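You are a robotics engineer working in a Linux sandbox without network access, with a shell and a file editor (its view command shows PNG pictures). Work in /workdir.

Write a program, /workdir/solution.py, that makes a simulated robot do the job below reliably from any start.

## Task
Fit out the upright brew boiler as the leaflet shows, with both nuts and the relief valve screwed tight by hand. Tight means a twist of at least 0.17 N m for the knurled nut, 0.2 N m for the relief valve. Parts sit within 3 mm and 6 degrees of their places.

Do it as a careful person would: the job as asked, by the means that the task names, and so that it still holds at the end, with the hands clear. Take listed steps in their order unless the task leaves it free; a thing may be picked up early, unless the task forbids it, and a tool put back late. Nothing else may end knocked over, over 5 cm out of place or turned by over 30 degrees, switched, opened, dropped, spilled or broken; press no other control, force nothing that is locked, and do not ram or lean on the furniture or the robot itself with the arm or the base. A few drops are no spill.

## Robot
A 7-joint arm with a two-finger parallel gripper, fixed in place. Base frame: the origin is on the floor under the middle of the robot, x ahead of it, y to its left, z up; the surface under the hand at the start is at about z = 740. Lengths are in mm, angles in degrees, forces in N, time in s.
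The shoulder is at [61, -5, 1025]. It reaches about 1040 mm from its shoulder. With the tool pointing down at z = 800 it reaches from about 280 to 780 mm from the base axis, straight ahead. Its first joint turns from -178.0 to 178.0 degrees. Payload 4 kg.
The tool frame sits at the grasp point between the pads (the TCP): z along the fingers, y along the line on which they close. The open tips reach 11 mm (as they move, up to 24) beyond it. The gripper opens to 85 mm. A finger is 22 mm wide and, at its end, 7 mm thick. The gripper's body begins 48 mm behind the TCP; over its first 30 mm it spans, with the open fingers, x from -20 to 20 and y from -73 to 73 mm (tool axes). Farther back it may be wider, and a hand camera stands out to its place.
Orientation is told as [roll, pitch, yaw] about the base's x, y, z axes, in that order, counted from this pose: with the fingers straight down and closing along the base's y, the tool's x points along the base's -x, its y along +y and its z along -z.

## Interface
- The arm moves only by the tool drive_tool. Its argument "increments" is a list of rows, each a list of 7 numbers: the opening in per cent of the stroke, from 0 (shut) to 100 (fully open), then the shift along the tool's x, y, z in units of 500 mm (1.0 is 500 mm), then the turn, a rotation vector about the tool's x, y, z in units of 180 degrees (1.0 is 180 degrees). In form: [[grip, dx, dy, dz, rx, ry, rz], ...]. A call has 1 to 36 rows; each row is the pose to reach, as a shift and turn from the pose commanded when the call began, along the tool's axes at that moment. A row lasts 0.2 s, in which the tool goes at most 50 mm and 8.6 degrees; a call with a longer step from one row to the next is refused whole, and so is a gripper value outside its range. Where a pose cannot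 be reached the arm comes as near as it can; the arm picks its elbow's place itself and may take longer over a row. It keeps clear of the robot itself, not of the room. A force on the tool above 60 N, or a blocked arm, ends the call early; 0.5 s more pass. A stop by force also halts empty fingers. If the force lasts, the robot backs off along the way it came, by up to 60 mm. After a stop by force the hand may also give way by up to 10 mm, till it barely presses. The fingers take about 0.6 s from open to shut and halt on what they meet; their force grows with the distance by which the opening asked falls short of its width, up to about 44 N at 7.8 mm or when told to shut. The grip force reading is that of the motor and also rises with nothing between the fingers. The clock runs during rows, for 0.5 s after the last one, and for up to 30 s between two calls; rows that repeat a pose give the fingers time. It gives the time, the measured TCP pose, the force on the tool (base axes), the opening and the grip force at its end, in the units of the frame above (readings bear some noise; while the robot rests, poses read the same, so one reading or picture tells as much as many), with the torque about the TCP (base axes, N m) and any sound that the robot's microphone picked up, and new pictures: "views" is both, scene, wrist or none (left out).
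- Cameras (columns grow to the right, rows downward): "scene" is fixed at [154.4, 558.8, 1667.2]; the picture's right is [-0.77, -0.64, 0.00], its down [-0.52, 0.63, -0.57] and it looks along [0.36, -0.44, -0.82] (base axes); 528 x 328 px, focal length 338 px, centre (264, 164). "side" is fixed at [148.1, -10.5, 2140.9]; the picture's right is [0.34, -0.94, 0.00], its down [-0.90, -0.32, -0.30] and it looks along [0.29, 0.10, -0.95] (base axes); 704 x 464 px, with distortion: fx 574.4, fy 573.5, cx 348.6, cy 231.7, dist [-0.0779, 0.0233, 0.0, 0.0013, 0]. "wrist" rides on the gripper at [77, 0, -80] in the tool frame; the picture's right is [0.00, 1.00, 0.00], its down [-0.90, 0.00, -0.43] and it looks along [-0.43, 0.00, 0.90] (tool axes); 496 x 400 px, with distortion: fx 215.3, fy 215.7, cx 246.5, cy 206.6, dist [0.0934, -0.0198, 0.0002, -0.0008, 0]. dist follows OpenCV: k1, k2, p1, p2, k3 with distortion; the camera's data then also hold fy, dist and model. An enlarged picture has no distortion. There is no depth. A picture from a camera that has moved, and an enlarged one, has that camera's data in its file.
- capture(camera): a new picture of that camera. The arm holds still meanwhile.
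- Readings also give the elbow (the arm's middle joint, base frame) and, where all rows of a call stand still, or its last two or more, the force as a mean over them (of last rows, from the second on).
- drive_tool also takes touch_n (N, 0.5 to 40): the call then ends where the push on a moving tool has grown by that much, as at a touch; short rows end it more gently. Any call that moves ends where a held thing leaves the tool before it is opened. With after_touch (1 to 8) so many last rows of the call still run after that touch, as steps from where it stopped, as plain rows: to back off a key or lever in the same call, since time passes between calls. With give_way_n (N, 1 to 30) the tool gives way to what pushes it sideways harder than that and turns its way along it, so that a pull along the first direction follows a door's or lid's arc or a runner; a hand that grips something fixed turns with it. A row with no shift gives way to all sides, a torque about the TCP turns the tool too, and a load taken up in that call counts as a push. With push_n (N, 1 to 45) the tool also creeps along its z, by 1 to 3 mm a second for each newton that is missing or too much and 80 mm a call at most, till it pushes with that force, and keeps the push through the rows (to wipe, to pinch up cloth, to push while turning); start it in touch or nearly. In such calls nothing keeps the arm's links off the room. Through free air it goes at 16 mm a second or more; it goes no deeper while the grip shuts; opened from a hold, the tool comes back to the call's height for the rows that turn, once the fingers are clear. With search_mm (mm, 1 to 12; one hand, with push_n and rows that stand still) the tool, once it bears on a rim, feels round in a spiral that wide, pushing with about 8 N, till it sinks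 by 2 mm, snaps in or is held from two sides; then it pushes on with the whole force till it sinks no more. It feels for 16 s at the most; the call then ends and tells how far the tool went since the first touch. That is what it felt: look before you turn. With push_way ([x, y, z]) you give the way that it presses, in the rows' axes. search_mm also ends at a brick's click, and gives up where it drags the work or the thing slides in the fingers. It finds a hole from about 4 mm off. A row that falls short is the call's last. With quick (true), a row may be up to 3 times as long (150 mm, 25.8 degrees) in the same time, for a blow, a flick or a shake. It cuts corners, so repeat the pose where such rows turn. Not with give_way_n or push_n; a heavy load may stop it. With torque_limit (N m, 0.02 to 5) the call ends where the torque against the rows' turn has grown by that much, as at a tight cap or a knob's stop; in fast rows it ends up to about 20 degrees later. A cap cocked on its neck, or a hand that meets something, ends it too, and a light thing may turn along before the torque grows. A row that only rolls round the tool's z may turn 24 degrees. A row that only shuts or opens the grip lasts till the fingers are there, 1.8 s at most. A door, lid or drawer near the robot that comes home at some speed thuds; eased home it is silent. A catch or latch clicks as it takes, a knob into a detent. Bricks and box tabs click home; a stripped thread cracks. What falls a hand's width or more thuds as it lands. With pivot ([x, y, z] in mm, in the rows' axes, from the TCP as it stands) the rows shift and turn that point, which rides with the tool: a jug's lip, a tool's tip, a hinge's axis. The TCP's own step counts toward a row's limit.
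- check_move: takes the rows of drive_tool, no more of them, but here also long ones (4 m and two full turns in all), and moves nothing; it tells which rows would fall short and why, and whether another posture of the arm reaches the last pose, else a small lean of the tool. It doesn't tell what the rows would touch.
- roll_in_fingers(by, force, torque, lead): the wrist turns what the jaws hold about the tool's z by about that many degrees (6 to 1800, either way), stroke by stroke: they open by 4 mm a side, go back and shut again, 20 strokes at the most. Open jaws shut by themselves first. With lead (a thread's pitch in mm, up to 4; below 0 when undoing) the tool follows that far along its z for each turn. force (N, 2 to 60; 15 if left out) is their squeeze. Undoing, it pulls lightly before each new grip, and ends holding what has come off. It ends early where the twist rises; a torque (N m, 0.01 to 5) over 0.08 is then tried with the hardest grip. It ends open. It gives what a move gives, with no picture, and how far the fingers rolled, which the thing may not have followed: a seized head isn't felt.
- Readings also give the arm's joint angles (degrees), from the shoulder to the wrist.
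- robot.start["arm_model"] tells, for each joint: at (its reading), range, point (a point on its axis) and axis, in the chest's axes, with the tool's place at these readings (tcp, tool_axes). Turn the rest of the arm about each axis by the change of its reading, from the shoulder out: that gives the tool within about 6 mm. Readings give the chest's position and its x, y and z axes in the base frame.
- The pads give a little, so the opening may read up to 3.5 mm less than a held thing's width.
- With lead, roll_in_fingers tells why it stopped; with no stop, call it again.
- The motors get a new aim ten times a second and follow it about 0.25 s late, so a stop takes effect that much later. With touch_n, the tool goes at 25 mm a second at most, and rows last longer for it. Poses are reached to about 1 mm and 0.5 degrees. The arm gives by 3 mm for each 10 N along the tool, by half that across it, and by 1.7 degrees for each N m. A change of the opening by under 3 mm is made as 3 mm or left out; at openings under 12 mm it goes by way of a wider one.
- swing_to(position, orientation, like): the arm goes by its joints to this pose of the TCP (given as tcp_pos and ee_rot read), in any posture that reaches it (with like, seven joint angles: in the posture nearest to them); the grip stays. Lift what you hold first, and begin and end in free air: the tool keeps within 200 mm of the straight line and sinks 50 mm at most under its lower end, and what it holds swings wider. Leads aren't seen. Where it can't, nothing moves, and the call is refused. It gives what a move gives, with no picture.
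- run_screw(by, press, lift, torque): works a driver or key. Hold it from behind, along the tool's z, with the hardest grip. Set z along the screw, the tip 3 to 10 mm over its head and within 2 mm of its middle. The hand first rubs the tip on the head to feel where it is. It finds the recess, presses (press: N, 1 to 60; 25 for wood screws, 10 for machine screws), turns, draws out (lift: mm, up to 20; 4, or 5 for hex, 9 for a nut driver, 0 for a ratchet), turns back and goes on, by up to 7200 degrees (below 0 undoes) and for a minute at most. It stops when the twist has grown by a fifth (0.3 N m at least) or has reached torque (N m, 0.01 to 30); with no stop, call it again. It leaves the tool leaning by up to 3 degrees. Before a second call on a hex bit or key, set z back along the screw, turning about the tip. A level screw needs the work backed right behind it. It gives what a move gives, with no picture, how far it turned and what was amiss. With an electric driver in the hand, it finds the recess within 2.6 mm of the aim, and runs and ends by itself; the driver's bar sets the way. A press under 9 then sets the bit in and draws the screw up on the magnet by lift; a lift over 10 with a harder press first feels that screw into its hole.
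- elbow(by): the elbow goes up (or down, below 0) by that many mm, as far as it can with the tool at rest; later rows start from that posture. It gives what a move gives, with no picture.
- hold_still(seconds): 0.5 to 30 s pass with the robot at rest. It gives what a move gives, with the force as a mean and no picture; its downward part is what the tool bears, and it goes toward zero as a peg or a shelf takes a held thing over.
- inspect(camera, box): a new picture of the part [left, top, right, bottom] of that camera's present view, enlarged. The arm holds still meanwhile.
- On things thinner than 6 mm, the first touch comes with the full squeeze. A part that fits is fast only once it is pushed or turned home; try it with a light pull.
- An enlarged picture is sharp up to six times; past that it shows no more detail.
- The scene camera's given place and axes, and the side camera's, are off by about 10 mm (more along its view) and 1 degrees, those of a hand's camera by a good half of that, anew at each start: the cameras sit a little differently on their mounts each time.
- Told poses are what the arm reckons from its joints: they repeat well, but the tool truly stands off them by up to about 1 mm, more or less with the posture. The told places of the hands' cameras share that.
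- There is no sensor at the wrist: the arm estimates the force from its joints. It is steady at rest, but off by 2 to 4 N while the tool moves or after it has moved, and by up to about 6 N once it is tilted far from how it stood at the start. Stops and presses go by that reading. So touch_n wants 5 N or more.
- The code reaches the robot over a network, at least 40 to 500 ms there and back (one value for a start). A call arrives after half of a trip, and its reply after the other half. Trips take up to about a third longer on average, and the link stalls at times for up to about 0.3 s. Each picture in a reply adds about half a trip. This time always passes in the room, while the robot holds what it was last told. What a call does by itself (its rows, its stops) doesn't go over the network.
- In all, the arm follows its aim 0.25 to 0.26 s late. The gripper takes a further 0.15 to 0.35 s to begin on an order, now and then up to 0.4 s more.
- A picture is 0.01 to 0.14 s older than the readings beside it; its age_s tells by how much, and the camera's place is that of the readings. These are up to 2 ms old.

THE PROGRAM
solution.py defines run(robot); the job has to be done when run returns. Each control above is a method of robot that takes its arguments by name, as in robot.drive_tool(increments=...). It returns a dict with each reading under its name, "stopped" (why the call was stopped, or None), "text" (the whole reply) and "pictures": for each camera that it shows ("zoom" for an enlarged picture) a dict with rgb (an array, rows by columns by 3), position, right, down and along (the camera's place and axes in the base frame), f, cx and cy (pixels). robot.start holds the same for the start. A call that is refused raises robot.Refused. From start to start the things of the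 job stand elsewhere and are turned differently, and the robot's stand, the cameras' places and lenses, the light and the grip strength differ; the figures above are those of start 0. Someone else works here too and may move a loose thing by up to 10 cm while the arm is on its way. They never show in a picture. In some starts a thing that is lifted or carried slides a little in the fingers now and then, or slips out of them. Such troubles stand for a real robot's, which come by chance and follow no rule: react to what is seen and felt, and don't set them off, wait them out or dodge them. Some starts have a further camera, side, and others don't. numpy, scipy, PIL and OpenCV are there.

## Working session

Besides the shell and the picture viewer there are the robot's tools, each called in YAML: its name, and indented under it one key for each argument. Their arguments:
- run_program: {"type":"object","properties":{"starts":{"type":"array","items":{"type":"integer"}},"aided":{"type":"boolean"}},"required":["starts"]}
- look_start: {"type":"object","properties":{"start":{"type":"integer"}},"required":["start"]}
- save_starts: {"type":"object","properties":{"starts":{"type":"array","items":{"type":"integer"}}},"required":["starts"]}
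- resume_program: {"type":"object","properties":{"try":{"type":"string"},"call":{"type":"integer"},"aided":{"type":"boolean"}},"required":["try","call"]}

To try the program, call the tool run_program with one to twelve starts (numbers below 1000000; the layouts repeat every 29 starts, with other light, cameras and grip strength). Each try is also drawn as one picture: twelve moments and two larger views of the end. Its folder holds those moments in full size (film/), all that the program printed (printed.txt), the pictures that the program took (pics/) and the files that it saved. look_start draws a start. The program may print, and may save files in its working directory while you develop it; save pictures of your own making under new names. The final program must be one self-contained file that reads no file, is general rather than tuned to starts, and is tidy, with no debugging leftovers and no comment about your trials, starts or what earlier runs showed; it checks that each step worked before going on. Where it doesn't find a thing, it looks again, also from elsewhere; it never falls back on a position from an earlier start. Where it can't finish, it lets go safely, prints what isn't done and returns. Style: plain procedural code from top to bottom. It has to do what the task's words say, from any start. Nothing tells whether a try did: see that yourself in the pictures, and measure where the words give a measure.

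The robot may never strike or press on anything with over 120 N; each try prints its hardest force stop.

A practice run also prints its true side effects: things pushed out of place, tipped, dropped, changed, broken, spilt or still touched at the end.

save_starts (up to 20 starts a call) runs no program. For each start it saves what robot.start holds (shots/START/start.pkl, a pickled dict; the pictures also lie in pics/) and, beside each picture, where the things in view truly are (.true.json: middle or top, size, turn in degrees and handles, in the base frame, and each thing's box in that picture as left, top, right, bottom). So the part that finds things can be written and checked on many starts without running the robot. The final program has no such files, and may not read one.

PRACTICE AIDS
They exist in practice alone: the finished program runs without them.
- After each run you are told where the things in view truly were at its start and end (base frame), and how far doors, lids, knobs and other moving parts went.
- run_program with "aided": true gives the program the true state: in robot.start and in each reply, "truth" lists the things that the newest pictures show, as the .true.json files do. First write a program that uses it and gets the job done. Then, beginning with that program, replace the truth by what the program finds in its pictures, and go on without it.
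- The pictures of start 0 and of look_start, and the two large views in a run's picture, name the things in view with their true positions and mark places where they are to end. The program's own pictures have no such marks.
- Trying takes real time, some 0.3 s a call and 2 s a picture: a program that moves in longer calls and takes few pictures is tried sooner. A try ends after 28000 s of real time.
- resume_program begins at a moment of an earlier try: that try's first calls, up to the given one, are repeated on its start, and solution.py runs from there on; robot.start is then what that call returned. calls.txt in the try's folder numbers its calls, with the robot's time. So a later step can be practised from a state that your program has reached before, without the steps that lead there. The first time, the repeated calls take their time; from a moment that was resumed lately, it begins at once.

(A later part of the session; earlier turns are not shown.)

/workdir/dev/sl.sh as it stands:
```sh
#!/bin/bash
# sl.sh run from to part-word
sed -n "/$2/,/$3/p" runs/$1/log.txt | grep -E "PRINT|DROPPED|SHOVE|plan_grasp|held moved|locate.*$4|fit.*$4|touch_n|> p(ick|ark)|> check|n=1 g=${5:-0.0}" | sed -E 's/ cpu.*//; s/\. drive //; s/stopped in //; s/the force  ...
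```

run_program:
  starts: [63,47,6,4]
  aided: true

```text
start 63: the program ran to its end; ended at 685 s after 313 calls; force stops 0; side effects: none; picture: runs/033_start63/film.png
truly, at the start (base frame, mm): upright brew boiler middle [704.0, 129.0, 816.0], turned 78.0 degrees; flange gasket middle [643.0, 377.0, 757.0], turned -93.0 degrees; coiled heating element middle [520.0, -122.0, 790.0], turned 171.0 degrees; thermostat probe middle [759.0, -59.0, 787.0], turned -65.0 degrees; copper washer middle [636.0, 293.0, 757.0], turned -93.0 degrees; knurled nut middle [638.0, 516.0, 746.0], turned -104.0 degrees; knurled nut middle [594.0, 309.0, 754.0], turned -83.0 degrees; relief valve middle [577.0, -19.0, 752.0], turned 28.0 degrees; kitting board middle [738.0, -123.0, 790.0], turned -65.0 degrees
truly, at the end (base frame, mm): upright brew boiler middle [703.0, 129.0, 816.0], turned 78.0 degrees; flange gasket middle [646.0, 378.0, 757.0], turned -94.0 degrees; coiled heating element middle [520.0, -122.0, 790.0], turned 171.0 degrees; thermostat probe middle [759.0, -59.0, 787.0], turned -65.0 degrees; copper washer middle [552.0, -271.0, 741.0], turned -87.0 degrees; knurled nut middle [638.0, 516.0, 746.0], turned -104.0 degrees; knurled nut middle [601.0, 311.0, 754.0], turned -81.0 degrees; relief valve middle [577.0, -19.0, 752.0], turned 28.0 degrees; kitting board middle [738.0, -123.0, 790.0], turned -65.0 degrees
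170 T stopped in row 1: the held thing left the tool; the commanded pose is now the measured one
247 T stopped in row 1: the held thing left the tool; the commanded pose is now the measured one
323 T stopped in row 1: the held thing left the tool; the commanded pose is now the measured one
446 T the part left the fingers
531 T the fingers did not close on the copper washer
648 T the part left the fingers
685 ['ok', 'placed', 'FAIL', 'FAIL', 'FAIL', 'ok', 'FAIL', 'FAIL', 'ok', 'FAIL']

start 47: the program ran to its end; ended at 551 s after 279 calls; force stops 0; side effects: none; picture: runs/033_start47/film.png
truly, at the start (base frame, mm): upright brew boiler middle [581.0, 134.0, 816.0], turned -36.0 degrees; flange gasket middle [607.0, 390.0, 757.0], turned -93.0 degrees; coiled heating element middle [575.0, -251.0, 798.0], turned -40.0 degrees; thermostat probe middle [620.0, -96.0, 787.0], turned -69.0 degrees; copper washer middle [600.0, 306.0, 757.0], turned -93.0 degrees; knurled nut middle [506.0, 509.0, 746.0], turned -107.0 degrees; knurled nut middle [379.0, 249.0, 746.0], turned 115.0 degrees; relief valve middle [406.0, 6.0, 752.0], turned -59.0 degrees; kitting board middle [561.0, 347.0, 748.0], turned -93.0 degrees
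truly, at the end (base frame, mm): upright brew boiler middle [581.0, 134.0, 816.0], turned -36.0 degrees; flange gasket middle [610.0, 391.0, 757.0], turned -93.0 degrees; coiled heating element middle [575.0, -251.0, 798.0], turned -40.0 degrees; thermostat probe middle [620.0, -96.0, 787.0], turned -69.0 degrees; copper washer middle [565.0, 227.0, 745.0], turned -149.0 degrees; knurled nut middle [506.0, 509.0, 746.0], turned -107.0 degrees; knurled nut middle [379.0, 249.0, 746.0], turned 115.0 degrees; relief valve middle [406.0, 6.0, 752.0], turned -59.0 degrees; kitting board middle [597.0, -158.0, 790.0], turned -69.0 degrees; brass elbow middle [861.0, -336.0, 752.0], turned 154.0 degrees; brass elbow middle [861.0, -385.0, 752.0], turned -160.0 degrees; brass elbow middle [910.0, -335.0, 752.0], turned -32.0 degrees
147 T the fingers did not close on the copper washer
253 T the fingers did not close on the copper washer
427 T stopped in row 9: the held thing left the tool; the commanded pose is now the measured one
551 ['ok', 'placed', 'FAIL', 'ok', 'FAIL', 'ok', 'ok', 'ok', 'ok', 'FAIL', 'shove']

start 6: the program ran to its end; ended at 624 s after 317 calls; force stops 0; side effects: none; picture: runs/033_start6/film.png
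truly, at the start (base frame, mm): upright brew boiler middle [711.0, 19.0, 816.0], turned 2.0 degrees; flange gasket middle [616.0, 337.0, 757.0], turned -88.0 degrees; coiled heating element middle [541.0, 17.0, 790.0], turned 30.0 degrees; thermostat probe middle [778.0, -118.0, 787.0], turned -88.0 degrees; copper washer middle [616.0, 252.0, 757.0], turned -88.0 degrees; knurled nut middle [495.0, 295.0, 754.0], turned -177.0 degrees; knurled nut middle [609.0, 137.0, 746.0], turned -32.0 degrees; relief valve middle [737.0, -265.0, 757.0], turned 170.0 degrees; kitting board middle [574.0, 291.0, 748.0], turned -88.0 degrees
truly, at the end (base frame, mm): upright brew boiler middle [709.0, 20.0, 816.0], turned 2.0 degrees; flange gasket middle [617.0, 338.0, 757.0], turned -88.0 degrees; coiled heating element middle [541.0, 17.0, 790.0], turned 30.0 degrees; thermostat probe middle [778.0, -118.0, 787.0], turned -88.0 degrees; copper washer middle [884.0, 349.0, 741.0], turned 55.0 degrees; knurled nut middle [495.0, 295.0, 754.0], turned -177.0 degrees; knurled nut middle [609.0, 137.0, 746.0], turned -32.0 degrees; relief valve middle [737.0, -265.0, 757.0], turned 170.0 degrees; kitting board middle [735.0, -170.0, 790.0], turned -88.0 degrees
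146 T stopped in row 1: the held thing left the tool; the commanded pose is now the measured one
262 T the part left the fingers
362 T the fingers did not close on the copper washer
435 T the fingers did not close on the copper washer
517 T the part left the fingers
624 ['ok', 'placed', 'FAIL', 'ok', 'ok', 'FAIL', 'ok', 'FAIL', 'FAIL', 'ok', 'FAIL', 'shove']

start 4: the program ran to its end; ended at 645 s after 339 calls; force stops 0; side effects: none; picture: runs/033_start4/film.png
truly, at the start (base frame, mm): upright brew boiler middle [549.0, 161.0, 816.0], turned 33.0 degrees; flange gasket middle [674.0, 466.0, 757.0], turned -105.0 degrees; coiled heating element middle [614.0, -46.0, 798.0], turned -47.0 degrees; thermostat probe middle [663.0, -86.0, 787.0], turned -124.0 degrees; copper washer middle [649.0, 384.0, 757.0], turned -105.0 degrees; knurled nut middle [600.0, 392.0, 754.0], turned -60.0 degrees; knurled nut middle [438.0, 327.0, 746.0], turned -27.0 degrees; relief valve middle [513.0, -52.0, 759.0], turned 53.0 degrees
truly, at the end (base frame, mm): upright brew boiler middle [550.0, 161.0, 816.0], turned 33.0 degrees; flange gasket middle [674.0, 466.0, 757.0], turned -105.0 degrees; coiled heating element middle [614.0, -46.0, 798.0], turned -47.0 degrees; thermostat probe middle [663.0, -86.0, 787.0], turned -124.0 degrees; copper washer middle [611.0, -262.0, 741.0], turned -88.0 degrees; knurled nut middle [600.0, 392.0, 754.0], turned -60.0 degrees; knurled nut middle [438.0, 327.0, 746.0], turned -27.0 degrees; relief valve middle [513.0, -52.0, 759.0], turned 53.0 degrees; kitting board middle [597.0, -102.0, 790.0], turned -124.0 degrees; brass elbow middle [861.0, -286.0, 752.0], turned 154.0 degrees; brass elbow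 middle [861.0, -335.0, 752.0], turned -160.0 degrees; brass elbow middle [910.0, -286.0, 752.0], turned -32.0 degrees; parts bin middle [910.0, -310.0, 770.0], turned -90.0 degrees; brass elbow middle [910.0, -335.0, 752.0], turned 56.0 degrees
148 T stopped in row 1: the held thing left the tool; the commanded pose is now the measured one
216 T stopped in row 1: the held thing left the tool; the commanded pose is now the measured one
288 T stopped in row 1: the held thing left the tool; the commanded pose is now the measured one
372 T the part left the fingers
480 T stopped in row 1: the held thing left the tool; the commanded pose is now the measured one
540 T the fingers did not close on the copper washer
607 T stopped in row 1: the held thing left the tool; the commanded pose is now the measured one
645 ['ok', 'placed', 'FAIL', 'FAIL', 'FAIL', 'ok', 'FAIL', 'ok', 'FAIL', 'FAIL', 'FAIL']
```

```bash
cd /workdir; for s in 63 47 6 4; do echo == $s; dev/sl.sh 033_start$s "> pick" "END" washer 21.0 | grep -vE "held moved|> check|fit " | cut -c1-150; done | head -230
```

```text
== 63
#37 > pick copper washer
#41 n=5 g=36.0 t8 -> [636, 290.3, 775.7] [0.3, -0.3, -97.3] gap 36.0 F [-0.4, -3.4, 0.9] 
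#42 n=1 g=21.0 -> [636, 290.6, 776.1] [0.3, -0.3, -97.3] gap 24.0 F [-0.4, -3.4, 0.8] 
#53 n=11 g=21.0 t6 -> [712, 167.3, 888.9] [0.7, -0.7, -43] gap 24.0 F [-0.1, -0.9, 1] row 11: TOUCH
#59 < plan_grasp copper washer parking None slant 6 goal [710.9 168.7 886.8] spare 12 flat 0
#59 > pick copper washer
#65 n=5 g=36.0 t8 -> [711.4, 168.3, 886.8] [0.4, -5.8, -42.8] gap 35.5 F [-1.4, -0.8, 0.8] 
#66 n=1 g=21.0 -> [711.4, 168.1, 887.3] [0.5, -5.8, -42.8] gap 24.0 F [-1.6, -0.9, 0.9] 
#71 < plan_grasp copper washer parking None slant 15 goal [572.8 315. 774.3] spare 7 flat 1
#77 < locate copper washer [573.8 314.3 755.2] yaw -170.5 tilt 35.2 sure 0.60 truth [([574, 316, 755], -52, 34)]
#77 < plan_grasp copper washer parking None slant 17 goal [567.5 315.2 776.2] spare 12 flat 0
#77 > pick copper washer
#81 n=5 g=36.0 t8 -> [567.7, 315.3, 776] [3.4, -17, -20.6] gap 35.5 F [-2.8, -2.1, 0.9] 
#82 n=1 g=21.0 -> [568.4, 315.4, 775.7] [3.5, -17.1, -20.5] gap 15.6 F [-1.5, -3.2, 0.7] row 1: LEFT
#82 PRINT T row 1: LEFT
#105 < locate copper washer [574. 310.6 749.1] yaw -1.5 tilt 0.0 sure 0.71 truth [([574, 313, 749], -42, 0)]
#105 < plan_grasp copper washer parking None slant 15 goal [571.9 311.3 774.3] spare 7 flat 1
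#109 < locate copper washer [574. 311.2 749.1] yaw -75.3 tilt 0.0 sure 0.77 truth [([574, 313, 749], -42, 0)]
#109 < plan_grasp copper washer parking None slant 15 goal [572.1 311.9 774.3] spare 7 flat 1
#109 > pick copper washer
#113 n=13 g=31.0 t8 -> [572.6, 312.2, 772] [0.1, -15, 164.7] gap 31.6 F [-1, -2.2, 2.9] row 13: TOUCH
#115 n=1 g=21.0 -> [573.3, 311.3, 774.4] [-0.1, -14.6, 164.5] gap 21.1 F [-1.6, -1.9, 1.5] row 1: LEFT
#115 PRINT T row 1: LEFT
#138 < locate copper washer [573.5 311.6 749.1] yaw -12.5 tilt 0.0 sure 0.76 truth [([573, 314, 749], -44, 0)]
#138 < plan_grasp copper washer parking None slant 15 goal [571.6 312.7 774.3] spare 7 flat 1
#142 < locate copper washer [573.4 312. 749.1] yaw -10.7 tilt 0.0 sure 0.75 truth [([573, 314, 749], -44, 0)]
#142 < plan_grasp copper washer parking None slant 15 goal [571.4 313. 774.3] spare 7 flat 1
#142 > pick copper washer
#147 n=14 g=31.0 t8 -> [571.2, 312.9, 772.3] [0, -14.8, 154.4] gap 31.2 F [-2.7, -1.7, 2] row 14: TOUCH
#149 n=1 g=21.0 -> [572.9, 313.2, 774.5] [-0.2, -14.7, 154.2] gap 21.1 F [-1.4, -1.7, 1.4] row 1: LEFT
#149 PRINT T row 1: LEFT
#174 < locate copper washer [572.8 311.4 749.1] yaw -10.6 tilt 0.0 sure 0.76 truth [([573, 313, 749], -43, 0)]
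#174 < plan_grasp copper washer parking None slant 15 goal [570.9 312.4 774.3] spare 7 flat 1
#178 < locate copper washer [572.9 311.7 749.1] yaw 1.5 tilt 0.0 sure 0.79 truth [([573, 313, 749], -43, 0)]
#178 < plan_grasp copper washer parking None slant 15 goal [571. 312.8 774.3] spare 7 flat 1
#178 > pick copper washer
#184 n=14 g=31.0 t8 -> [570.2, 313.4, 771.9] [0.2, -15, 151.2] gap 31.2 F [-1.1, -0.8, 0.5] row 14: TOUCH
#186 n=1 g=21.0 -> [572.1, 313, 772.6] [0.2, -14.9, 151] gap 23.2 F [-1.2, -0.1, 3.9] 
#194 < plan_grasp copper washer parking None slant 15 goal [576.6 334.4 774.3] spare 7 flat 1
#198 < locate copper washer [569.6 344.3 749.1] yaw -3.1 tilt 0.0 sure 0.78 truth [([569, 347, 749], 109, 0)]
#198 < plan_grasp copper washer parking None slant 15 goal [570.5 342.7 774.3] spare 7 flat 1
#198 > pick copper washer
#202 n=14 g=31.0 t8 -> [570.2, 343.4, 771.7] [-0.1, -15, -63.2] gap 31.9 F [-2.6, -3.2, 8.7] 
#203 n=1 g=21.0 -> [570.6, 345.1, 772.3] [0, -14.9, -63] gap 22.8 F [-2.8, -0.6, 8.3] 
#204 PRINT T the part left the fingers
#227 < locate copper washer [557.3 340.5 749.1] yaw -2.2 tilt 0.0 sure 0.86 truth [([557, 342, 749], 121, 0)]
#227 < plan_grasp copper washer parking None slant 15 goal [557.7 338.6 774.3] spare 7 flat 1
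#231 < locate copper washer [557.6 340.9 749.1] yaw 132.2 tilt 0.0 sure 0.78 truth [([557, 342, 749], 121, 0)]
#231 < plan_grasp copper washer parking None slant 15 goal [558. 338.8 774.3] spare 7 flat 1
#231 > pick copper washer
#237 n=13 g=31.0 t8 -> [558, 339.4, 771.6] [0.1, 15, 102.1] gap 31.6 F [-2.5, -0.4, 2.9] row 13: TOUCH
#239 n=1 g=21.0 -> [558.6, 340.5, 773.9] [-0.1, 14.5, 102.1] gap 21.1 F [-2.8, -0.9, 6.3] 
#239 PRINT T the fingers did not close on the copper washer
#262 < locate copper washer [558. 340.3 749.1] yaw 1.4 tilt 0.0 sure 0.87 truth [([558, 342, 749], 121, 0)]
#262 < plan_grasp copper washer parking None slant 15 goal [557.8 342.4 774.3] spare 7 flat 1
#266 < locate copper washer [558.3 340.8 749.1] yaw -2.5 tilt 0.0 sure 0.75 truth [([558, 342, 749], 121, 0)]
#266 < plan_grasp copper washer parking None slant 15 goal [558.3 342.9 774.3] spare 7 flat 1
#266 > pick copper washer
#270 n=14 g=31.0 t8 -> [558.7, 342.2, 772] [0.2, -15.1, 87.3] gap 31.2 F [-1.6, -0.9, 2.1] row 14: TOUCH
#272 n=1 g=21.0 -> [557, 343.2, 772.4] [0.1, -14.9, 87.6] gap 23.2 F [-2.7, -1.8, 5.5] 
#280 < plan_grasp copper washer parking None slant 15 goal [ 543. -277.8 766.3] spare 7 flat 1
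#284 < locate copper washer [ 548.2 -271.3 741.1] yaw 2.4 tilt 0.0 sure 0.75 truth [([550, -271, 741], -86, 0)]
#284 < plan_grasp copper washer parking None slant 15 goal [ 547.1 -273. 766.3] spare 7 flat 1
#284 > pick copper washer
#288 n=14 g=31.0 t8 -> [547.4, -272.8, 764] [-0.1, -14.6, -117.3] gap 31.6 F [-2.6, 0, 8.4] 
#289 n=1 g=21.0 -> [547.9, -272.5, 764.6] [-0.1, -15, -117.2] gap 23.2 F [-4.1, 1.1, 10.8] 
#290 PRINT T the part left the fingers
#313 < locate copper washer [ 550.5 -271.1 741.1] yaw -0.7 tilt 0.0 sure 0.55 truth [([552, -271, 741], -87, 0)]
#313 PRINT ['ok', 'placed', 'FAIL', 'FAIL', 'FAIL', 'ok', 'FAIL', 'FAIL', 'ok', 'FAIL']
== 47
#37 > pick copper washer
#41 n=5 g=36.0 t8 -> [599.7, 304.9, 775.7] [0, 0, -89.6] gap 36.0 F [0.9, -0.4, 0.4] 
#42 n=1 g=21.0 -> [599.7, 304.9, 776.2] [0, 0, -89.6] gap 24.0 F [0.9, -0.6, 0.7] 
#51 n=11 g=21.0 t6 -> [614, 109.9, 890.8] [0.2, -0.1, -95.9] gap 23.7 F [0.3, -1.1, 1.8] row 10: TOUCH
#57 < plan_grasp copper washer parking None slant 6 goal [614.7 111.9 887.4] spare 12 flat 0
#57 > pick copper washer
#61 n=5 g=36.0 t8 -> [615, 112.2, 887.6] [-0.1, -5.7, -96] gap 36.5 F [0, 0.2, 0.9] 
#62 n=1 g=21.0 -> [614.5, 112.4, 887.4] [0.2, -5.9, -95.9] gap 23.7 F [-2.5, 0, 0.7] 
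#67 < plan_grasp copper washer parking None slant 15 goal [537.5 328.7 774.3] spare 7 flat 1
#73 < locate copper washer [536.7 326.5 749.1] yaw -157.1 tilt 0.0 sure 0.72 truth [([537, 327, 749], -68, 0)]
#73 < plan_grasp copper washer parking None slant 15 goal [536.1 328.3 774.3] spare 7 flat 1
#73 > pick copper washer
#79 n=13 g=31.0 t8 -> [535.9, 329, 773.1] [0, 14.9, -66.9] gap 30.7 F [-0.8, -2.1, 1.4] row 13: TOUCH
#81 n=1 g=21.0 -> [536.9, 329, 774.9] [0.1, 14.8, -67] gap 21.1 F [-0.5, -1.5, 6] 
#81 PRINT T the fingers did not close on the copper washer
#104 < locate copper washer [536.9 325.5 749.1] yaw -0.0 tilt 0.0 sure 0.92 truth [([537, 327, 749], -68, 0)]
#104 < plan_grasp copper washer parking None slant 15 goal [537.3 323.6 774.3] spare 7 flat 1
#108 < locate copper washer [537. 326.1 749.1] yaw 100.5 tilt 0.0 sure 0.80 truth [([537, 327, 749], -68, 0)]
#108 < plan_grasp copper washer parking None slant 15 goal [537.3 324. 774.3] spare 7 flat 1
#108 > pick copper washer
#113 n=14 g=31.0 t8 -> [537.6, 323.6, 773.3] [0.2, 15.2, 100.6] gap 31.2 F [-0.8, -1.6, 3.9] row 14: TOUCH
#115 n=1 g=21.0 -> [537.3, 324.2, 773.8] [0, 15, 100.6] gap 23.7 F [0.4, -1, 5.6] 
#123 < plan_grasp copper washer parking None slant 15 goal [540.6 347. 774.3] spare 7 flat 1
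#127 < locate copper washer [547.1 338.9 749.1] yaw 11.6 tilt 0.0 sure 0.72 truth [([547, 339, 749], 138, 0)]
#127 < plan_grasp copper washer parking None slant 15 goal [547.9 337.2 774.3] spare 7 flat 1
#127 > pick copper washer
#131 n=13 g=31.0 t8 -> [548.3, 337.8, 773.1] [0, -15.1, -63.3] gap 31.2 F [-0.1, -1.7, 2.4] row 13: TOUCH
#133 n=1 g=21.0 -> [547.5, 338.6, 775.2] [0.2, -14.6, -63.3] gap 21.1 F [-0.4, -1, 8.7] 
#133 PRINT T the fingers did not close on the copper washer
#156 < locate copper washer [547.5 338. 749.1] yaw 4.3 tilt 0.0 sure 0.92 truth [([547, 340, 749], 138, 0)]
#156 < plan_grasp copper washer parking None slant 15 goal [547.5 336.1 774.3] spare 7 flat 1
#160 < locate copper washer [547.4 339. 749.1] yaw 149.0 tilt 0.0 sure 0.79 truth [([547, 340, 749], 138, 0)]
#160 < plan_grasp copper washer parking None slant 15 goal [548. 336.8 774.3] spare 7 flat 1
#160 > pick copper washer
#164 n=13 g=31.0 t8 -> [547.9, 336.9, 773.1] [-0.1, 14.8, 104.2] gap 30.7 F [0.5, -0.8, 3.7] row 13: TOUCH
#166 n=1 g=21.0 -> [548.4, 337.3, 773.8] [-0.1, 14.6, 104.4] gap 23.2 F [0.6, -1, 5] 
#174 < plan_grasp copper washer parking None slant 15 goal [519.2 337.2 774.3] spare 7 flat 1
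#178 < locate copper washer [525.7 329.1 749.1] yaw 6.8 tilt 0.0 sure 0.78 truth [([525, 330, 749], -15, 0)]
#178 < plan_grasp copper washer parking None slant 15 goal [526.8 327.5 774.3] spare 7 flat 1
#178 > pick copper washer
#183 n=14 g=31.0 t8 -> [527.2, 327.6, 773.2] [0.2, -15.2, -53.3] gap 31.2 F [0.3, -1.3, 3.2] row 14: TOUCH
#185 n=1 g=21.0 -> [527.2, 327.9, 773.7] [0, -15, -53.2] gap 23.7 F [-0.4, -0.9, 5] 
#191 < plan_grasp copper washer parking None slant 15 goal [520. -6. 766.3] spare 7 flat 1
#195 < locate copper washer [520. -1.2 741.1] yaw -0.5 tilt 0.0 sure 0.78 truth [([520, -1, 741], -57, 0)]
#195 < plan_grasp copper washer parking None slant 15 goal [519.9 1. 766.3] spare 7 flat 1
#195 > pick copper washer
#200 n=13 g=31.0 t8 -> [520.9, 0.8, 765.3] [0, 15.1, -90.3] gap 31.2 F [0.7, -1.7, 0.2] row 13: TOUCH
#202 n=1 g=21.0 -> [520.1, 0.9, 765.6] [0.1, 15, -90.2] gap 23.2 F [0.5, -0.8, 4] 
#208 < plan_grasp copper washer parking None slant 15 goal [517.4 306.3 774.3] spare 7 flat 1
#212 < locate copper washer [522.7 299.3 749.1] yaw 0.1 tilt 0.0 sure 0.74 truth [([522, 300, 749], -22, 0)]
#212 < plan_grasp copper washer parking None slant 15 goal [523.6 297.7 774.3] spare 7 flat 1
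#212 > pick copper washer
#217 n=13 g=31.0 t8 -> [524, 297.6, 773.1] [0, -15.1, -59.9] gap 31.7 F [0.5, -1.7, 3] row 13: TOUCH
#219 n=1 g=21.0 -> [523.9, 297.9, 773.6] [0.1, -15, -59.8] gap 23.2 F [0.8, -1.8, 6.2] 
#223 PRINT T row 9: LEFT
#245 < locate copper washer [531.3 194.5 741.1] yaw 110.8 tilt 0.0 sure 0.85 truth [([531, 196, 745], -147, 0)]
#245 < plan_grasp NONE
#249 < locate copper washer [531.3 195.7 744.8] yaw 101.2 tilt 0.0 sure 0.77 truth [([531, 196, 745], -147, 0)]
#249 < plan_grasp NONE
#255 n=14 g=0.0 t8 -> [502.6, 185.1, 765.6] [-39.9, -3.2, 41] gap 0.0 F [-0.1, 0.1, 2.9] row 14: TOUCH
#257 n=15 g=0.0 t12 -> [540.7, 218, 765.8] [-39.9, -3.2, 41] gap 0.0 F [-0.4, -1.7, 3.3] 
#279 < locate copper washer [565.1 225.3 744.7] yaw -2.8 tilt 0.0 sure 0.78 truth [([565, 227, 745], -149, 0)]
#279 PRINT ['ok', 'placed', 'FAIL', 'ok', 'FAIL', 'ok', 'ok', 'ok', 'ok', 'FAIL', 'shove']
== 6
#37 > pick copper washer
#41 n=5 g=36.0 t8 -> [615.4, 251.5, 775.7] [-0.2, 5.9, -84.4] gap 36.0 F [-0.1, -0.5, 1.8] 
#42 n=1 g=21.0 -> [615.4, 251, 776.1] [0.2, 6.2, -84.4] gap 24.0 F [-0.6, -0.5, 1.7] 
#50 n=11 g=21.0 t6 -> [751.3, 21.6, 892.2] [-0.4, 6.1, 151.6] gap 24.0 F [-1, 0.2, 0.7] row 10: TOUCH
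#56 < plan_grasp copper washer parking None slant 12 goal [749.9 24.2 887.5] spare 12 flat 0
#56 > pick copper washer
#60 n=5 g=36.0 t8 -> [750.3, 23.9, 887.3] [0.1, 11.8, 121.7] gap 36.4 F [-1.4, -0.1, 0.9] 
#61 n=1 g=21.0 -> [750.4, 24, 887.5] [0.1, 11.8, 121.7] gap 24.0 F [-1.2, 0, 1.3] 
#66 < plan_grasp copper washer parking None slant 15 goal [554. 268.6 774.3] spare 7 flat 1
#70 < locate copper washer [552.9 269.4 749.1] yaw 126.2 tilt 0.0 sure 0.78 truth [([553, 269, 749], -31, 0)]
#70 < plan_grasp copper washer parking None slant 15 goal [554.1 267.6 774.3] spare 7 flat 1
#70 > pick copper washer
#74 n=14 g=31.0 t8 -> [553.7, 267.6, 773.4] [0, -15.3, -53.7] gap 30.8 F [-0.8, -0.2, 1.5] row 14: TOUCH
#76 n=1 g=21.0 -> [553.3, 268.8, 775.4] [0, -15.1, -53.6] gap 21.2 F [-2, 0.1, 1.4] row 1: LEFT
#76 PRINT T row 1: LEFT
#99 < locate copper washer [552.9 269. 749.1] yaw 1.8 tilt 0.0 sure 0.89 truth [([553, 269, 749], -31, 0)]
#99 < plan_grasp copper washer parking None slant 15 goal [552.8 271.2 774.3] spare 7 flat 1
#103 < locate copper washer [552.8 269.3 749.1] yaw -99.9 tilt 0.0 sure 0.71 truth [([553, 269, 749], -31, 0)]
#103 < plan_grasp copper washer parking None slant 15 goal [552.8 271.4 774.3] spare 7 flat 1
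#103 > pick copper washer
#108 n=13 g=31.0 t8 -> [552.8, 271, 773.6] [-0.1, -14.7, 94.7] gap 30.8 F [-0.6, -0.2, 1.7] row 13: TOUCH
#110 n=1 g=21.0 -> [552.6, 271.3, 774.1] [-0.3, -14.8, 94.8] gap 23.2 F [-1.8, 0.8, 4.2] 
#118 < plan_grasp copper washer parking None slant 15 goal [551. 294. 774.3] spare 7 flat 1
#124 < locate copper washer [546.7 301. 749.1] yaw -5.5 tilt 0.0 sure 0.78 truth [([547, 301, 749], 174, 0)]
#124 < plan_grasp copper washer parking None slant 15 goal [545.8 302.9 774.3] spare 7 flat 1
#124 > pick copper washer
#128 n=14 g=31.0 t8 -> [546.4, 302.8, 773.2] [0.2, 14.7, -65] gap 31.2 F [-1.2, -0.9, 0.8] row 14: TOUCH
#130 n=1 g=21.0 -> [546.2, 302.4, 773.7] [0.2, 14.7, -65.1] gap 23.2 F [-1.7, -0.8, 5.7] 
#134 PRINT T the part left the fingers
#157 < locate copper washer [ 562.1 -147.2 741.1] yaw 8.1 tilt 0.0 sure 0.68 truth [([562, -147, 741], 151, 0)]
#157 < plan_grasp copper washer parking None slant 15 goal [ 561.7 -145.1 766.3] spare 7 flat 1
#161 < locate copper washer [ 562.1 -147. 741.1] yaw -85.3 tilt 0.0 sure 0.77 truth [([562, -147, 741], 151, 0)]
#161 < plan_grasp copper washer parking None slant 15 goal [ 562.1 -144.8 766.3] spare 7 flat 1
#161 > pick copper washer
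#166 n=13 g=31.0 t8 -> [562.6, -144.3, 765.6] [0.1, -15, 94.6] gap 30.8 F [-0.7, -0.1, 0.3] row 13: TOUCH
#168 n=1 g=21.0 -> [562.4, -145.3, 766.1] [-0.1, -14.9, 94.7] gap 23.6 F [0.1, 0.5, 4.4] 
#173 n=1 g=21.0 -> [531.8, 281, 792.7] [0, 0.1, -59.3] gap 23.6 F [-0.4, -0.2, 0.7] 
#177 < plan_grasp copper washer parking None slant 15 goal [532.7 279.8 774.3] spare 7 flat 1
#181 < locate copper washer [526.3 289.7 749.1] yaw -2.6 tilt 0.0 sure 0.76 truth [([526, 290, 749], -3, 0)]
#181 < plan_grasp copper washer parking None slant 15 goal [527.6 288.4 774.3] spare 7 flat 1
#181 > pick copper washer
#185 n=14 g=31.0 t8 -> [527.7, 287.8, 773.5] [0, -14.9, -47.5] gap 31.2 F [-1, -0.9, 2.2] row 14: TOUCH
#187 n=1 g=21.0 -> [527.9, 289.1, 775.8] [0.1, -14.9, -47.5] gap 17.6 F [-0.8, -1, 7.4] 
#187 PRINT T the fingers did not close on the copper washer
#210 < locate copper washer [526.5 290. 749.1] yaw 1.4 tilt 0.0 sure 0.90 truth [([527, 290, 749], -3, 0)]
#210 < plan_grasp copper washer parking None slant 15 goal [527.8 288.7 774.3] spare 7 flat 1
#214 < locate copper washer [526.5 290.1 749.1] yaw -2.2 tilt 0.0 sure 0.75 truth [([527, 290, 749], -3, 0)]
#214 < plan_grasp copper washer parking None slant 15 goal [527.7 288.7 774.3] spare 7 flat 1
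#214 > pick copper washer
#218 n=13 g=31.0 t8 -> [527.7, 288.8, 773.5] [0.3, 15, 132.9] gap 31.2 F [-1.1, -0.6, 1.8] row 13: TOUCH
#220 n=1 g=21.0 -> [527.8, 290, 775.9] [0.1, 15, 132.9] gap 16.8 F [-2.1, -0.2, 7.4] 
#220 PRINT T the fingers did not close on the copper washer
#245 < locate copper washer [526.8 290.3 749.1] yaw -2.0 tilt 0.0 sure 0.91 truth [([527, 290, 749], -3, 0)]
#245 < plan_grasp copper washer parking None slant 15 goal [528. 288.9 774.3] spare 7 flat 1
#249 < locate copper washer [526.9 290.8 749.1] yaw 154.5 tilt 0.0 sure 0.79 truth [([527, 290, 749], -3, 0)]
#249 < plan_grasp copper washer parking None slant 15 goal [528.5 289.3 774.3] spare 7 flat 1
#249 > pick copper washer
#255 n=14 g=31.0 t8 -> [528.1, 289.5, 773.5] [0.4, 14.5, 139.7] gap 30.8 F [-1.7, -0.7, 1.1] row 14: TOUCH
#257 n=1 g=21.0 -> [528.3, 290, 774] [0, 14.5, 139.6] gap 22.8 F [-2, 0, 3.8] 
#261 PRINT T the part left the fingers
#284 < locate copper washer [887.2 306.8 745.5] yaw -104.2 tilt 21.9 sure 0.44 truth [([890, 305, 741], 53, 0)]
#284 < plan_grasp copper washer parking None slant 42 goal [882.6 298.6 769. ] spare 7 flat 1
#288 < locate copper washer [890.8 305. 741.1] yaw -102.9 tilt 0.0 sure 0.69 truth [([890, 305, 741], 53, 0)]
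#288 < plan_grasp NONE
#292 n=13 g=0.0 t8 -> [884.9, 277.6, 762.3] [-39.9, 6.5, 97.9] gap 0.0 F [-3.6, -0.8, 5.8] 
#293 n=15 g=0.0 t12 -> [877, 327.2, 762.4] [-39.8, 6.1, 97.7] gap 0.0 F [-0.8, -1.6, 3.3] 
#317 < locate copper washer [883.8 348.5 741.1] yaw -1.9 tilt 0.0 sure 0.79 truth [([884, 349, 741], 55, 0)]
#317 PRINT ['ok', 'placed', 'FAIL', 'ok', 'ok', 'FAIL', 'ok', 'FAIL', 'FAIL', 'ok', 'FAIL', 'shove']
== 4
#37 > pick copper washer
#41 n=5 g=36.0 t8 -> [650.1, 381.4, 775.2] [0, 6, -97.5] gap 36.0 F [-0.2, 0.5, 1.1] 
#42 n=1 g=21.0 -> [650.1, 381.1, 776] [0, 6.1, -97.5] gap 23.5 F [-0.2, 0.6, 0.6] 
#52 n=11 g=21.0 t6 -> [585.3, 185.2, 892.6] [-0.5, 6, 77.6] gap 23.5 F [-1.4, 0.4, 0.6] row 9: TOUCH
#58 < plan_grasp copper washer parking None slant 0 goal [585.5 183.4 887.8] spare 12 flat 0
#58 > pick copper washer
#63 n=5 g=36.0 t8 -> [585.8, 182.9, 888.1] [0.1, -0.1, 93] gap 36.5 F [-1.6, 0.3, 0.8] 
#64 n=1 g=21.0 -> [584.9, 182.8, 888.2] [0, 0.1, 93.1] gap 24.1 F [-3.4, -1.1, 0.8] 
#69 < plan_grasp copper washer parking None slant 15 goal [595.3 421.5 774.3] spare 7 flat 1
#73 < locate copper washer [596.4 420.3 749.1] yaw -0.2 tilt 0.0 sure 0.79 truth [([595, 421, 749], -79, 0)]
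#73 < plan_grasp copper washer parking None slant 15 goal [595.3 422.1 774.3] spare 7 flat 1
#73 > pick copper washer
#77 n=13 g=31.0 t8 -> [595.3, 422, 773.6] [-0.2, 14.9, -60.2] gap 30.7 F [-1.2, -1.4, 1.7] row 13: TOUCH
#79 n=1 g=21.0 -> [596.3, 422.2, 775.5] [0, 14.6, -60.3] gap 21.2 F [-0.6, -0.3, 1.7] row 1: LEFT
#79 PRINT T row 1: LEFT
#102 < locate copper washer [598. 421.7 749.1] yaw -4.9 tilt 0.0 sure 0.85 truth [([596, 422, 749], -79, 0)]
#102 < plan_grasp copper washer parking None slant 15 goal [597.6 423.9 774.3] spare 7 flat 1
#106 < locate copper washer [597.9 421.3 749.1] yaw -1.0 tilt 0.0 sure 0.72 truth [([596, 422, 749], -79, 0)]
#106 < plan_grasp copper washer parking None slant 15 goal [597.3 423.4 774.3] spare 7 flat 1
#106 > pick copper washer
#111 n=14 g=31.0 t8 -> [597.5, 423.7, 773.5] [0.2, -15.1, 103.8] gap 30.7 F [-2.1, -0.6, 2.8] row 14: TOUCH
#113 n=1 g=21.0 -> [597.2, 423.5, 774.3] [-0.4, -15.1, 104.3] gap 20.9 F [-0.3, 0.6, 2.6] row 1: LEFT
#113 PRINT T row 1: LEFT
#138 < locate copper washer [601.4 421.9 749.1] yaw 16.9 tilt 0.0 sure 0.82 truth [([599, 421, 749], -87, 0)]
#138 < plan_grasp copper washer parking None slant 15 goal [601.2 424. 774.3] spare 7 flat 1
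#142 < locate copper washer [601. 421.4 749.1] yaw -96.4 tilt 0.0 sure 0.76 truth [([599, 421, 749], -87, 0)]
```

```bash
cd /workdir; cat dev/e6.py dev/e7.py; for d in runs/023_* runs/024_* runs/025_*; do echo == $d; cat $d/printed.txt | cut -c1-220 | head -30; done
```

```text
def drop(name, where, h, tilt=0):
    take(name)
    g = frame(where + (0, 0, h), (0, 0, heading(where) + 270)) @ DOWN @ lean(tilt)
    travel(within_reach(g)); state.things[name] = state.held[0], tool() @ state.held[1]; state.held = None; grip(state.width + 25); log('DROPPED', name)
    state.robot.hold_still(seconds=1); recover()
def _run(robot):
    vars(state).update(robot=robot, reading=robot.start, calibrated=False, cast=None, opening=STROKE, held=None, width=0, things={}, fitted={})
    unwind(); note_camera(); survey('gasket'); name = 'copper washer'
    drop(name, parking_spots(name)[0], 28); state.things[name] = WASHER, frame((*state.things[name][1][:2, 3], TABLE))
    def raw(p, o, **k):
        steps = [inv(tool()) @ q for q in p]
        state.opening = o; state.reading = state.robot.drive_tool(increments=[[100 * o / STROKE, *(s[:3, 3] / 500).tolist(), *(turn_of(s) / 180).tolist()] for s in steps], **k)
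    for th, press, close in [(0, 0, 23), (0, 0, 22.5), (0, 0, 22), (0, 1, 23), (0, 1, 22.5), (0, 0, 23), (0, 0, 23.3), (8, 0, 23), (8, 0, 22), (15, 0, 23), (15, 0, 22), (15, 1, 21), (20, 0, 22), (0, 0, 23)]:
        try:
            pass
            p = place(state.things[name][1], (0, 0, 1)); pics = two_pictures(p, 12, spin(heading(p) + 180) @ DOWN)
            pose, _ = locate(WASHER, [p], pics, surroundings(name), state.things[name][1]); state.things[name] = WASHER, pose
            c = pose[:3, 3]; grip(31)
            goal = frame(c, (0, 0, heading(c) + 180)) @ DOWN @ lean(-th); 
            if goal[2, 0] < -0.01: goal = frame(c, (0, 0, heading(c) + 180)) @ DOWN @ lean(th)
            goal = goal @ frame((10.5 * (th > 0), 0, 1.5 - tip_reach(24)))
            goal = up(TABLE - place(goal, pad_points(24))[:, 2].min()) @ goal
            keep = state.things.pop(name); travel(up(30) @ goal); state.things[name] = keep
            settle(up(6) @ goal); glide(up(-7) @ goal, 2, touch_n=6); z0 = tool()[2, 3] - goal[2, 3]
            t = up(-press) @ tool(); raw([t] * 2, 31); f0 = state.reading['force']; z1 = tool()[2, 3] - goal[2, 3]; raw([t], close)
            g1, z2, f1 = state.reading['finger_gap'], tool()[2, 3] - goal[2, 3], state.reading['force']
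            raw([up(5 * k) @ tool() for k in range(1, 5)], close); b = tool(); raw([frame((0, y, 30)) @ b for y in (0, 40, 80, 40, 0)] + [b], close); r = state.robot.capture(camera='wrist'); tr = [(x['centre'], x['tilt']) for x in r['truth'] if 'washer' in x['name']]
            print(th, press, close, 'z', np.array([z0, z1, z2]), f0[2], f1[2], 'gap', g1, state.reading['finger_gap'], state.reading['gripper_force'], tr)
            raw(between(tool(), up(4) @ t, 8), close); raw([tool()], 33); rise(30)
        except Trouble as e:
            print(th, e); recover(); survey(name)

_travel = travel
def travel(goal):
    _travel(goal)
    off = norm(np.array(state.reading["elbow"]) - posture(tool()).elbow)
    if off > 60:
        before = tool(); t0 = state.reading['t']
        try: state.reading = state.robot.elbow(by=300)
        except state.robot.Refused as r: log('ELBOW refused', r); return
        log('ELBOW off %.0f -> %.0f' % (off, norm(np.array(state.reading["elbow"]) - posture(tool()).elbow)), 'moved', (tool() - before)[:3, 3], 'dt %.1f' % (state.reading['t'] - t0), state.reading['stopped'], state.reading['text'][:150].replace('\n', ' / '))
def _run(robot):
    vars(state).update(robot=robot, reading=robot.start, calibrated=False, cast=None, opening=STROKE, held=None, width=0, things={}, fitted={}, grasps=[])
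    unwind(); note_camera(); survey('gasket'); grip(33)
    for name in STEPS:
        if name not in state.things: print('MISSING', name); continue
        try: look_at_part(name)
        except Trouble as t: print(name, t)
== runs/023_start10
121 stopped in row 1: the held thing left the tool; the commanded pose is now the measured one
187 stopped in row 1: the held thing left the tool; the commanded pose is now the measured one
254 4 21 0 z 763.6 [1.2, 3.3, 10.9] -> 765.7 [-2.6, 5.0, 26.9] gap 17.9 17.9 [[448.0, -305.0, 741.0]] [ 448.2 -305.5  766.4]
274 stopped in row 1: the held thing left the tool; the commanded pose is now the measured one
342 stopped in row 2: the held thing left the tool; the commanded pose is now the measured one
407 stopped in row 6: the held thing left the tool; the commanded pose is now the measured one
473 stopped in row 5: the held thing left the tool; the commanded pose is now the measured one
541 -0.5 21 0 z 763.8 [3.1, -0.8, 1.9] -> 766.3 [2.6, 0.5, 4.0] gap 20.8 20.8 [[452.0, -305.0, 741.0]] [ 454.1 -305.9  777. ]
558 stopped in row 1: the held thing left the tool; the commanded pose is now the measured one
624 stopped in row 1: the held thing left the tool; the commanded pose is now the measured one
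689 stopped in row 1: the held thing left the tool; the commanded pose is now the measured one
756 0 21 0 z 763.5 [0.3, 1.1, 0.2] -> 766.4 [2.3, -1.0, 4.4] gap 19.2 21.3 [[446.0, -306.0, 741.0]] [ 450.2 -305.4  775.1]
== runs/023_start3
118 stopped in row 1: the held thing left the tool; the commanded pose is now the measured one
178 stopped in row 2: the held thing left the tool; the commanded pose is now the measured one
244 stopped in row 1: the held thing left the tool; the commanded pose is now the measured one
311 stopped in row 1: the held thing left the tool; the commanded pose is now the measured one
376 stopped in row 1: the held thing left the tool; the commanded pose is now the measured one
440 stopped in row 2: the held thing left the tool; the commanded pose is now the measured one
505 0 21 15 z 763.4 [-0.6, 0.4, 7.7] -> 765.4 [-1.1, 1.0, 16.5] gap 21.2 21.2 [[446.0, -293.0, 741.0]] [ 443.2 -292.5  770.2]
522 -0.5 21 0 z 763.2 [-0.4, 1.5, 8.8] -> 765.5 [-0.7, 0.3, 10.0] gap 20.8 20.8 [[448.0, -293.0, 741.0]] [ 447.5 -293.1  773.1]
539 1 21 0 z 763.3 [0.4, 1.2, 4.0] -> 765.5 [-0.9, 0.5, 8.5] gap 21.6 21.6 [[450.0, -293.0, 741.0]] [ 450.7 -293.5  772.8]
557 3 21 0 z 763.2 [-1.2, 1.3, 7.9] -> 765.2 [-2.6, 2.4, 16.6] gap 21.2 20.8 [[449.0, -293.0, 741.0]] [ 447.8 -292.6  768.9]
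574 stopped in row 1: the held thing left the tool; the commanded pose is now the measured one
637 0 21 0 z 763.2 [0.6, -0.5, 1.6] -> 765.6 [0.5, -0.8, 5.5] gap 20.8 20.8 [[452.0, -293.0, 741.0]] [ 450.6 -293.2  775. ]
== runs/024_start10
116 0 0 23.6 z [0.1 0.1 0.6] 0.8 3.2 gap 23.7 23.7 [([449.0, -302.0, 741.0], 0)]
134 0 0 23 z [-0.1 -0.1  0.5] 1.5 2.7 gap 23.7 23.7 [([448.0, -302.0, 761.0], 0)]
151 20 1 21 z [0.1 0.1 0.5] 4.5 5.3 gap 23.7 23.7 [([448.0, -301.0, 758.0], 0)]
160 35 no clear way for the hand
215 45 no clear way for the hand
270 55 no clear way for the hand
326 62 no clear way for the hand
380 45 no clear way for the hand
436 55 no clear way for the hand
492 55 no clear way for the hand
548 45 no clear way for the hand
== runs/024_start3
114 0 0 23.6 z [-0.6 -0.6 -0.1] 2.4 3.7 gap 24.1 24.1 [([443.0, -289.0, 741.0], 0)]
130 0 0 23 z [-0.3 -0.3 -0.1] 3.0 4.4 gap 23.7 23.7 [([443.0, -289.0, 760.0], 0)]
146 20 1 21 z [-0.5 -0.5  0. ] 5.1 9.1 gap 23.7 23.7 [([443.0, -290.0, 759.0], 0)]
154 35 no clear way for the hand
207 45 no clear way for the hand
260 55 no clear way for the hand
313 62 no clear way for the hand
368 45 no clear way for the hand
421 55 no clear way for the hand
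474 55 no clear way for the hand
528 45 no clear way for the hand
== runs/025_start4
119 0 0 23 z [-0.1 -0.1  0.4] 0.7 1.4 gap 23.5 23.5 1.1 [([476.0, -237.0, 760.0], 0)]
137 0 0 22.5 z [-0.2  0.1  0.3] -0.1 2.2 gap 23.5 23.5 1.6 [([477.0, -236.0, 760.0], 0)]
155 0 0 22 z [-0.1 -0.1  0.4] 1.1 3.8 gap 23.2 23.5 21.8 [([476.0, -235.0, 760.0], 0)]
173 0 1 23 z [-0.  -0.   0.5] 2.6 5.5 gap 23.5 23.5 2.0 [([476.0, -234.0, 758.0], 0)]
191 0 1 22.5 z [0.1 0.1 0.6] 3.3 6.9 gap 23.5 22.9 0.0 [([477.0, -233.0, 741.0], 0)]
208 0 0 23 z [ 0.4 -0.1  0.4] 2.5 2.8 gap 23.5 23.5 0.3 [([476.0, -232.0, 761.0], 0)]
228 0 0 23.3 z [-0.2 -0.1  0.4] 2.2 3.1 gap 23.5 23.5 0.0 [([478.0, -232.0, 741.0], 0)]
249 8 0 23 z [0.2 0.2 0.6] 0.9 1.1 gap 23.5 23.5 0.0 [([478.0, -232.0, 741.0], 0)]
267 8 0 22 z [-0.1 -0.   0.4] 1.3 3.9 gap 23.2 23.2 22.2 [([478.0, -231.0, 760.0], 0)]
287 15 0 23 z [0.1 0.1 0.5] -0.3 0.6 gap 23.5 23.5 0.6 [([478.0, -231.0, 761.0], 0)]
307 15 0 22 z [-0.1 -0.1  0.5] 0.0 2.3 gap 23.5 23.5 22.4 [([478.0, -230.0, 760.0], 0)]
325 15 1 21 z [-0.1 -0.1  0.4] 3.3 5.6 gap 23.5 23.5 17.5 [([478.0, -227.0, 758.0], 0)]
344 20 0 22 z [0.  0.  0.5] -0.4 0.6 gap 23.5 23.5 21.5 [([478.0, -226.0, 760.0], 0)]
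362 0 0 23 z [-0.2 -0.2  0.3] 0.7 1.3 gap 23.2 23.5 0.1 [([478.0, -226.0, 761.0], 0)]
== runs/025_start6
114 0 0 23 z [-0.2 -0.2  1.5] 1.8 4.4 gap 22.8 22.8 0.0 [([540.0, -140.0, 741.0], 0)]
134 0 0 22.5 z [-0.2 -0.1  1. ] 1.9 2.5 gap 22.8 23.2 0.0 [([539.0, -140.0, 741.0], 0)]
153 0 0 22 z [-0.1 -0.1  1.9] 0.8 4.1 gap 22.0 22.0 0.0 [([540.0, -141.0, 741.0], 0)]
173 0 1 23 z [-0.3 -0.3  1.1] 2.7 7.0 gap 22.4 22.0 0.2 [([539.0, -140.0, 741.0], 0)]
192 0 1 22.5 z [-0.2 -0.2  1. ] 2.9 6.6 gap 22.4 22.0 0.1 [([538.0, -140.0, 741.0], 0)]
213 0 0 23 z [-0.2 -0.2  1. ] 1.0 3.0 gap 23.2 23.2 0.0 [([537.0, -140.0, 741.0], 0)]
232 0 0 23.3 z [-0.2 -0.   1.2] 0.3 2.2 gap 23.2 23.2 0.0 [([538.0, -140.0, 741.0], 0)]
252 8 0 23 z [-0.1 -0.1  0.3] 0.3 1.3 gap 24.0 23.6 1.5 [([538.0, -139.0, 761.0], 0)]
271 8 0 22 z [-0.1 -0.1  2.2] 1.3 0.5 gap 22.0 22.0 0.1 [([540.0, -135.0, 741.0], 0)]
293 15 0 23 z [-0.3 -0.2  0.2] 0.4 1.6 gap 23.6 23.6 1.1 [([540.0, -135.0, 760.0], 0)]
312 15 0 22 z [-0.2 -0.1  0.3] 1.4 3.2 gap 23.6 22.0 0.0 [([540.0, -134.0, 741.0], 0)]
332 15 1 21 z [-0.3 -0.4  0.1] 2.6 7.0 gap 23.6 23.6 17.7 [([540.0, -134.0, 758.0], 0)]
352 20 0 22 z [-0.3 -0.3  0.2] 0.6 1.9 gap 23.6 22.0 0.0 [([541.0, -133.0, 741.0], 0)]
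371 0 0 23 z [-0.1 -0.1  0.3] -0.1 1.3 gap 23.6 23.6 0.8 [([541.0, -133.0, 761.0], 0)]
```

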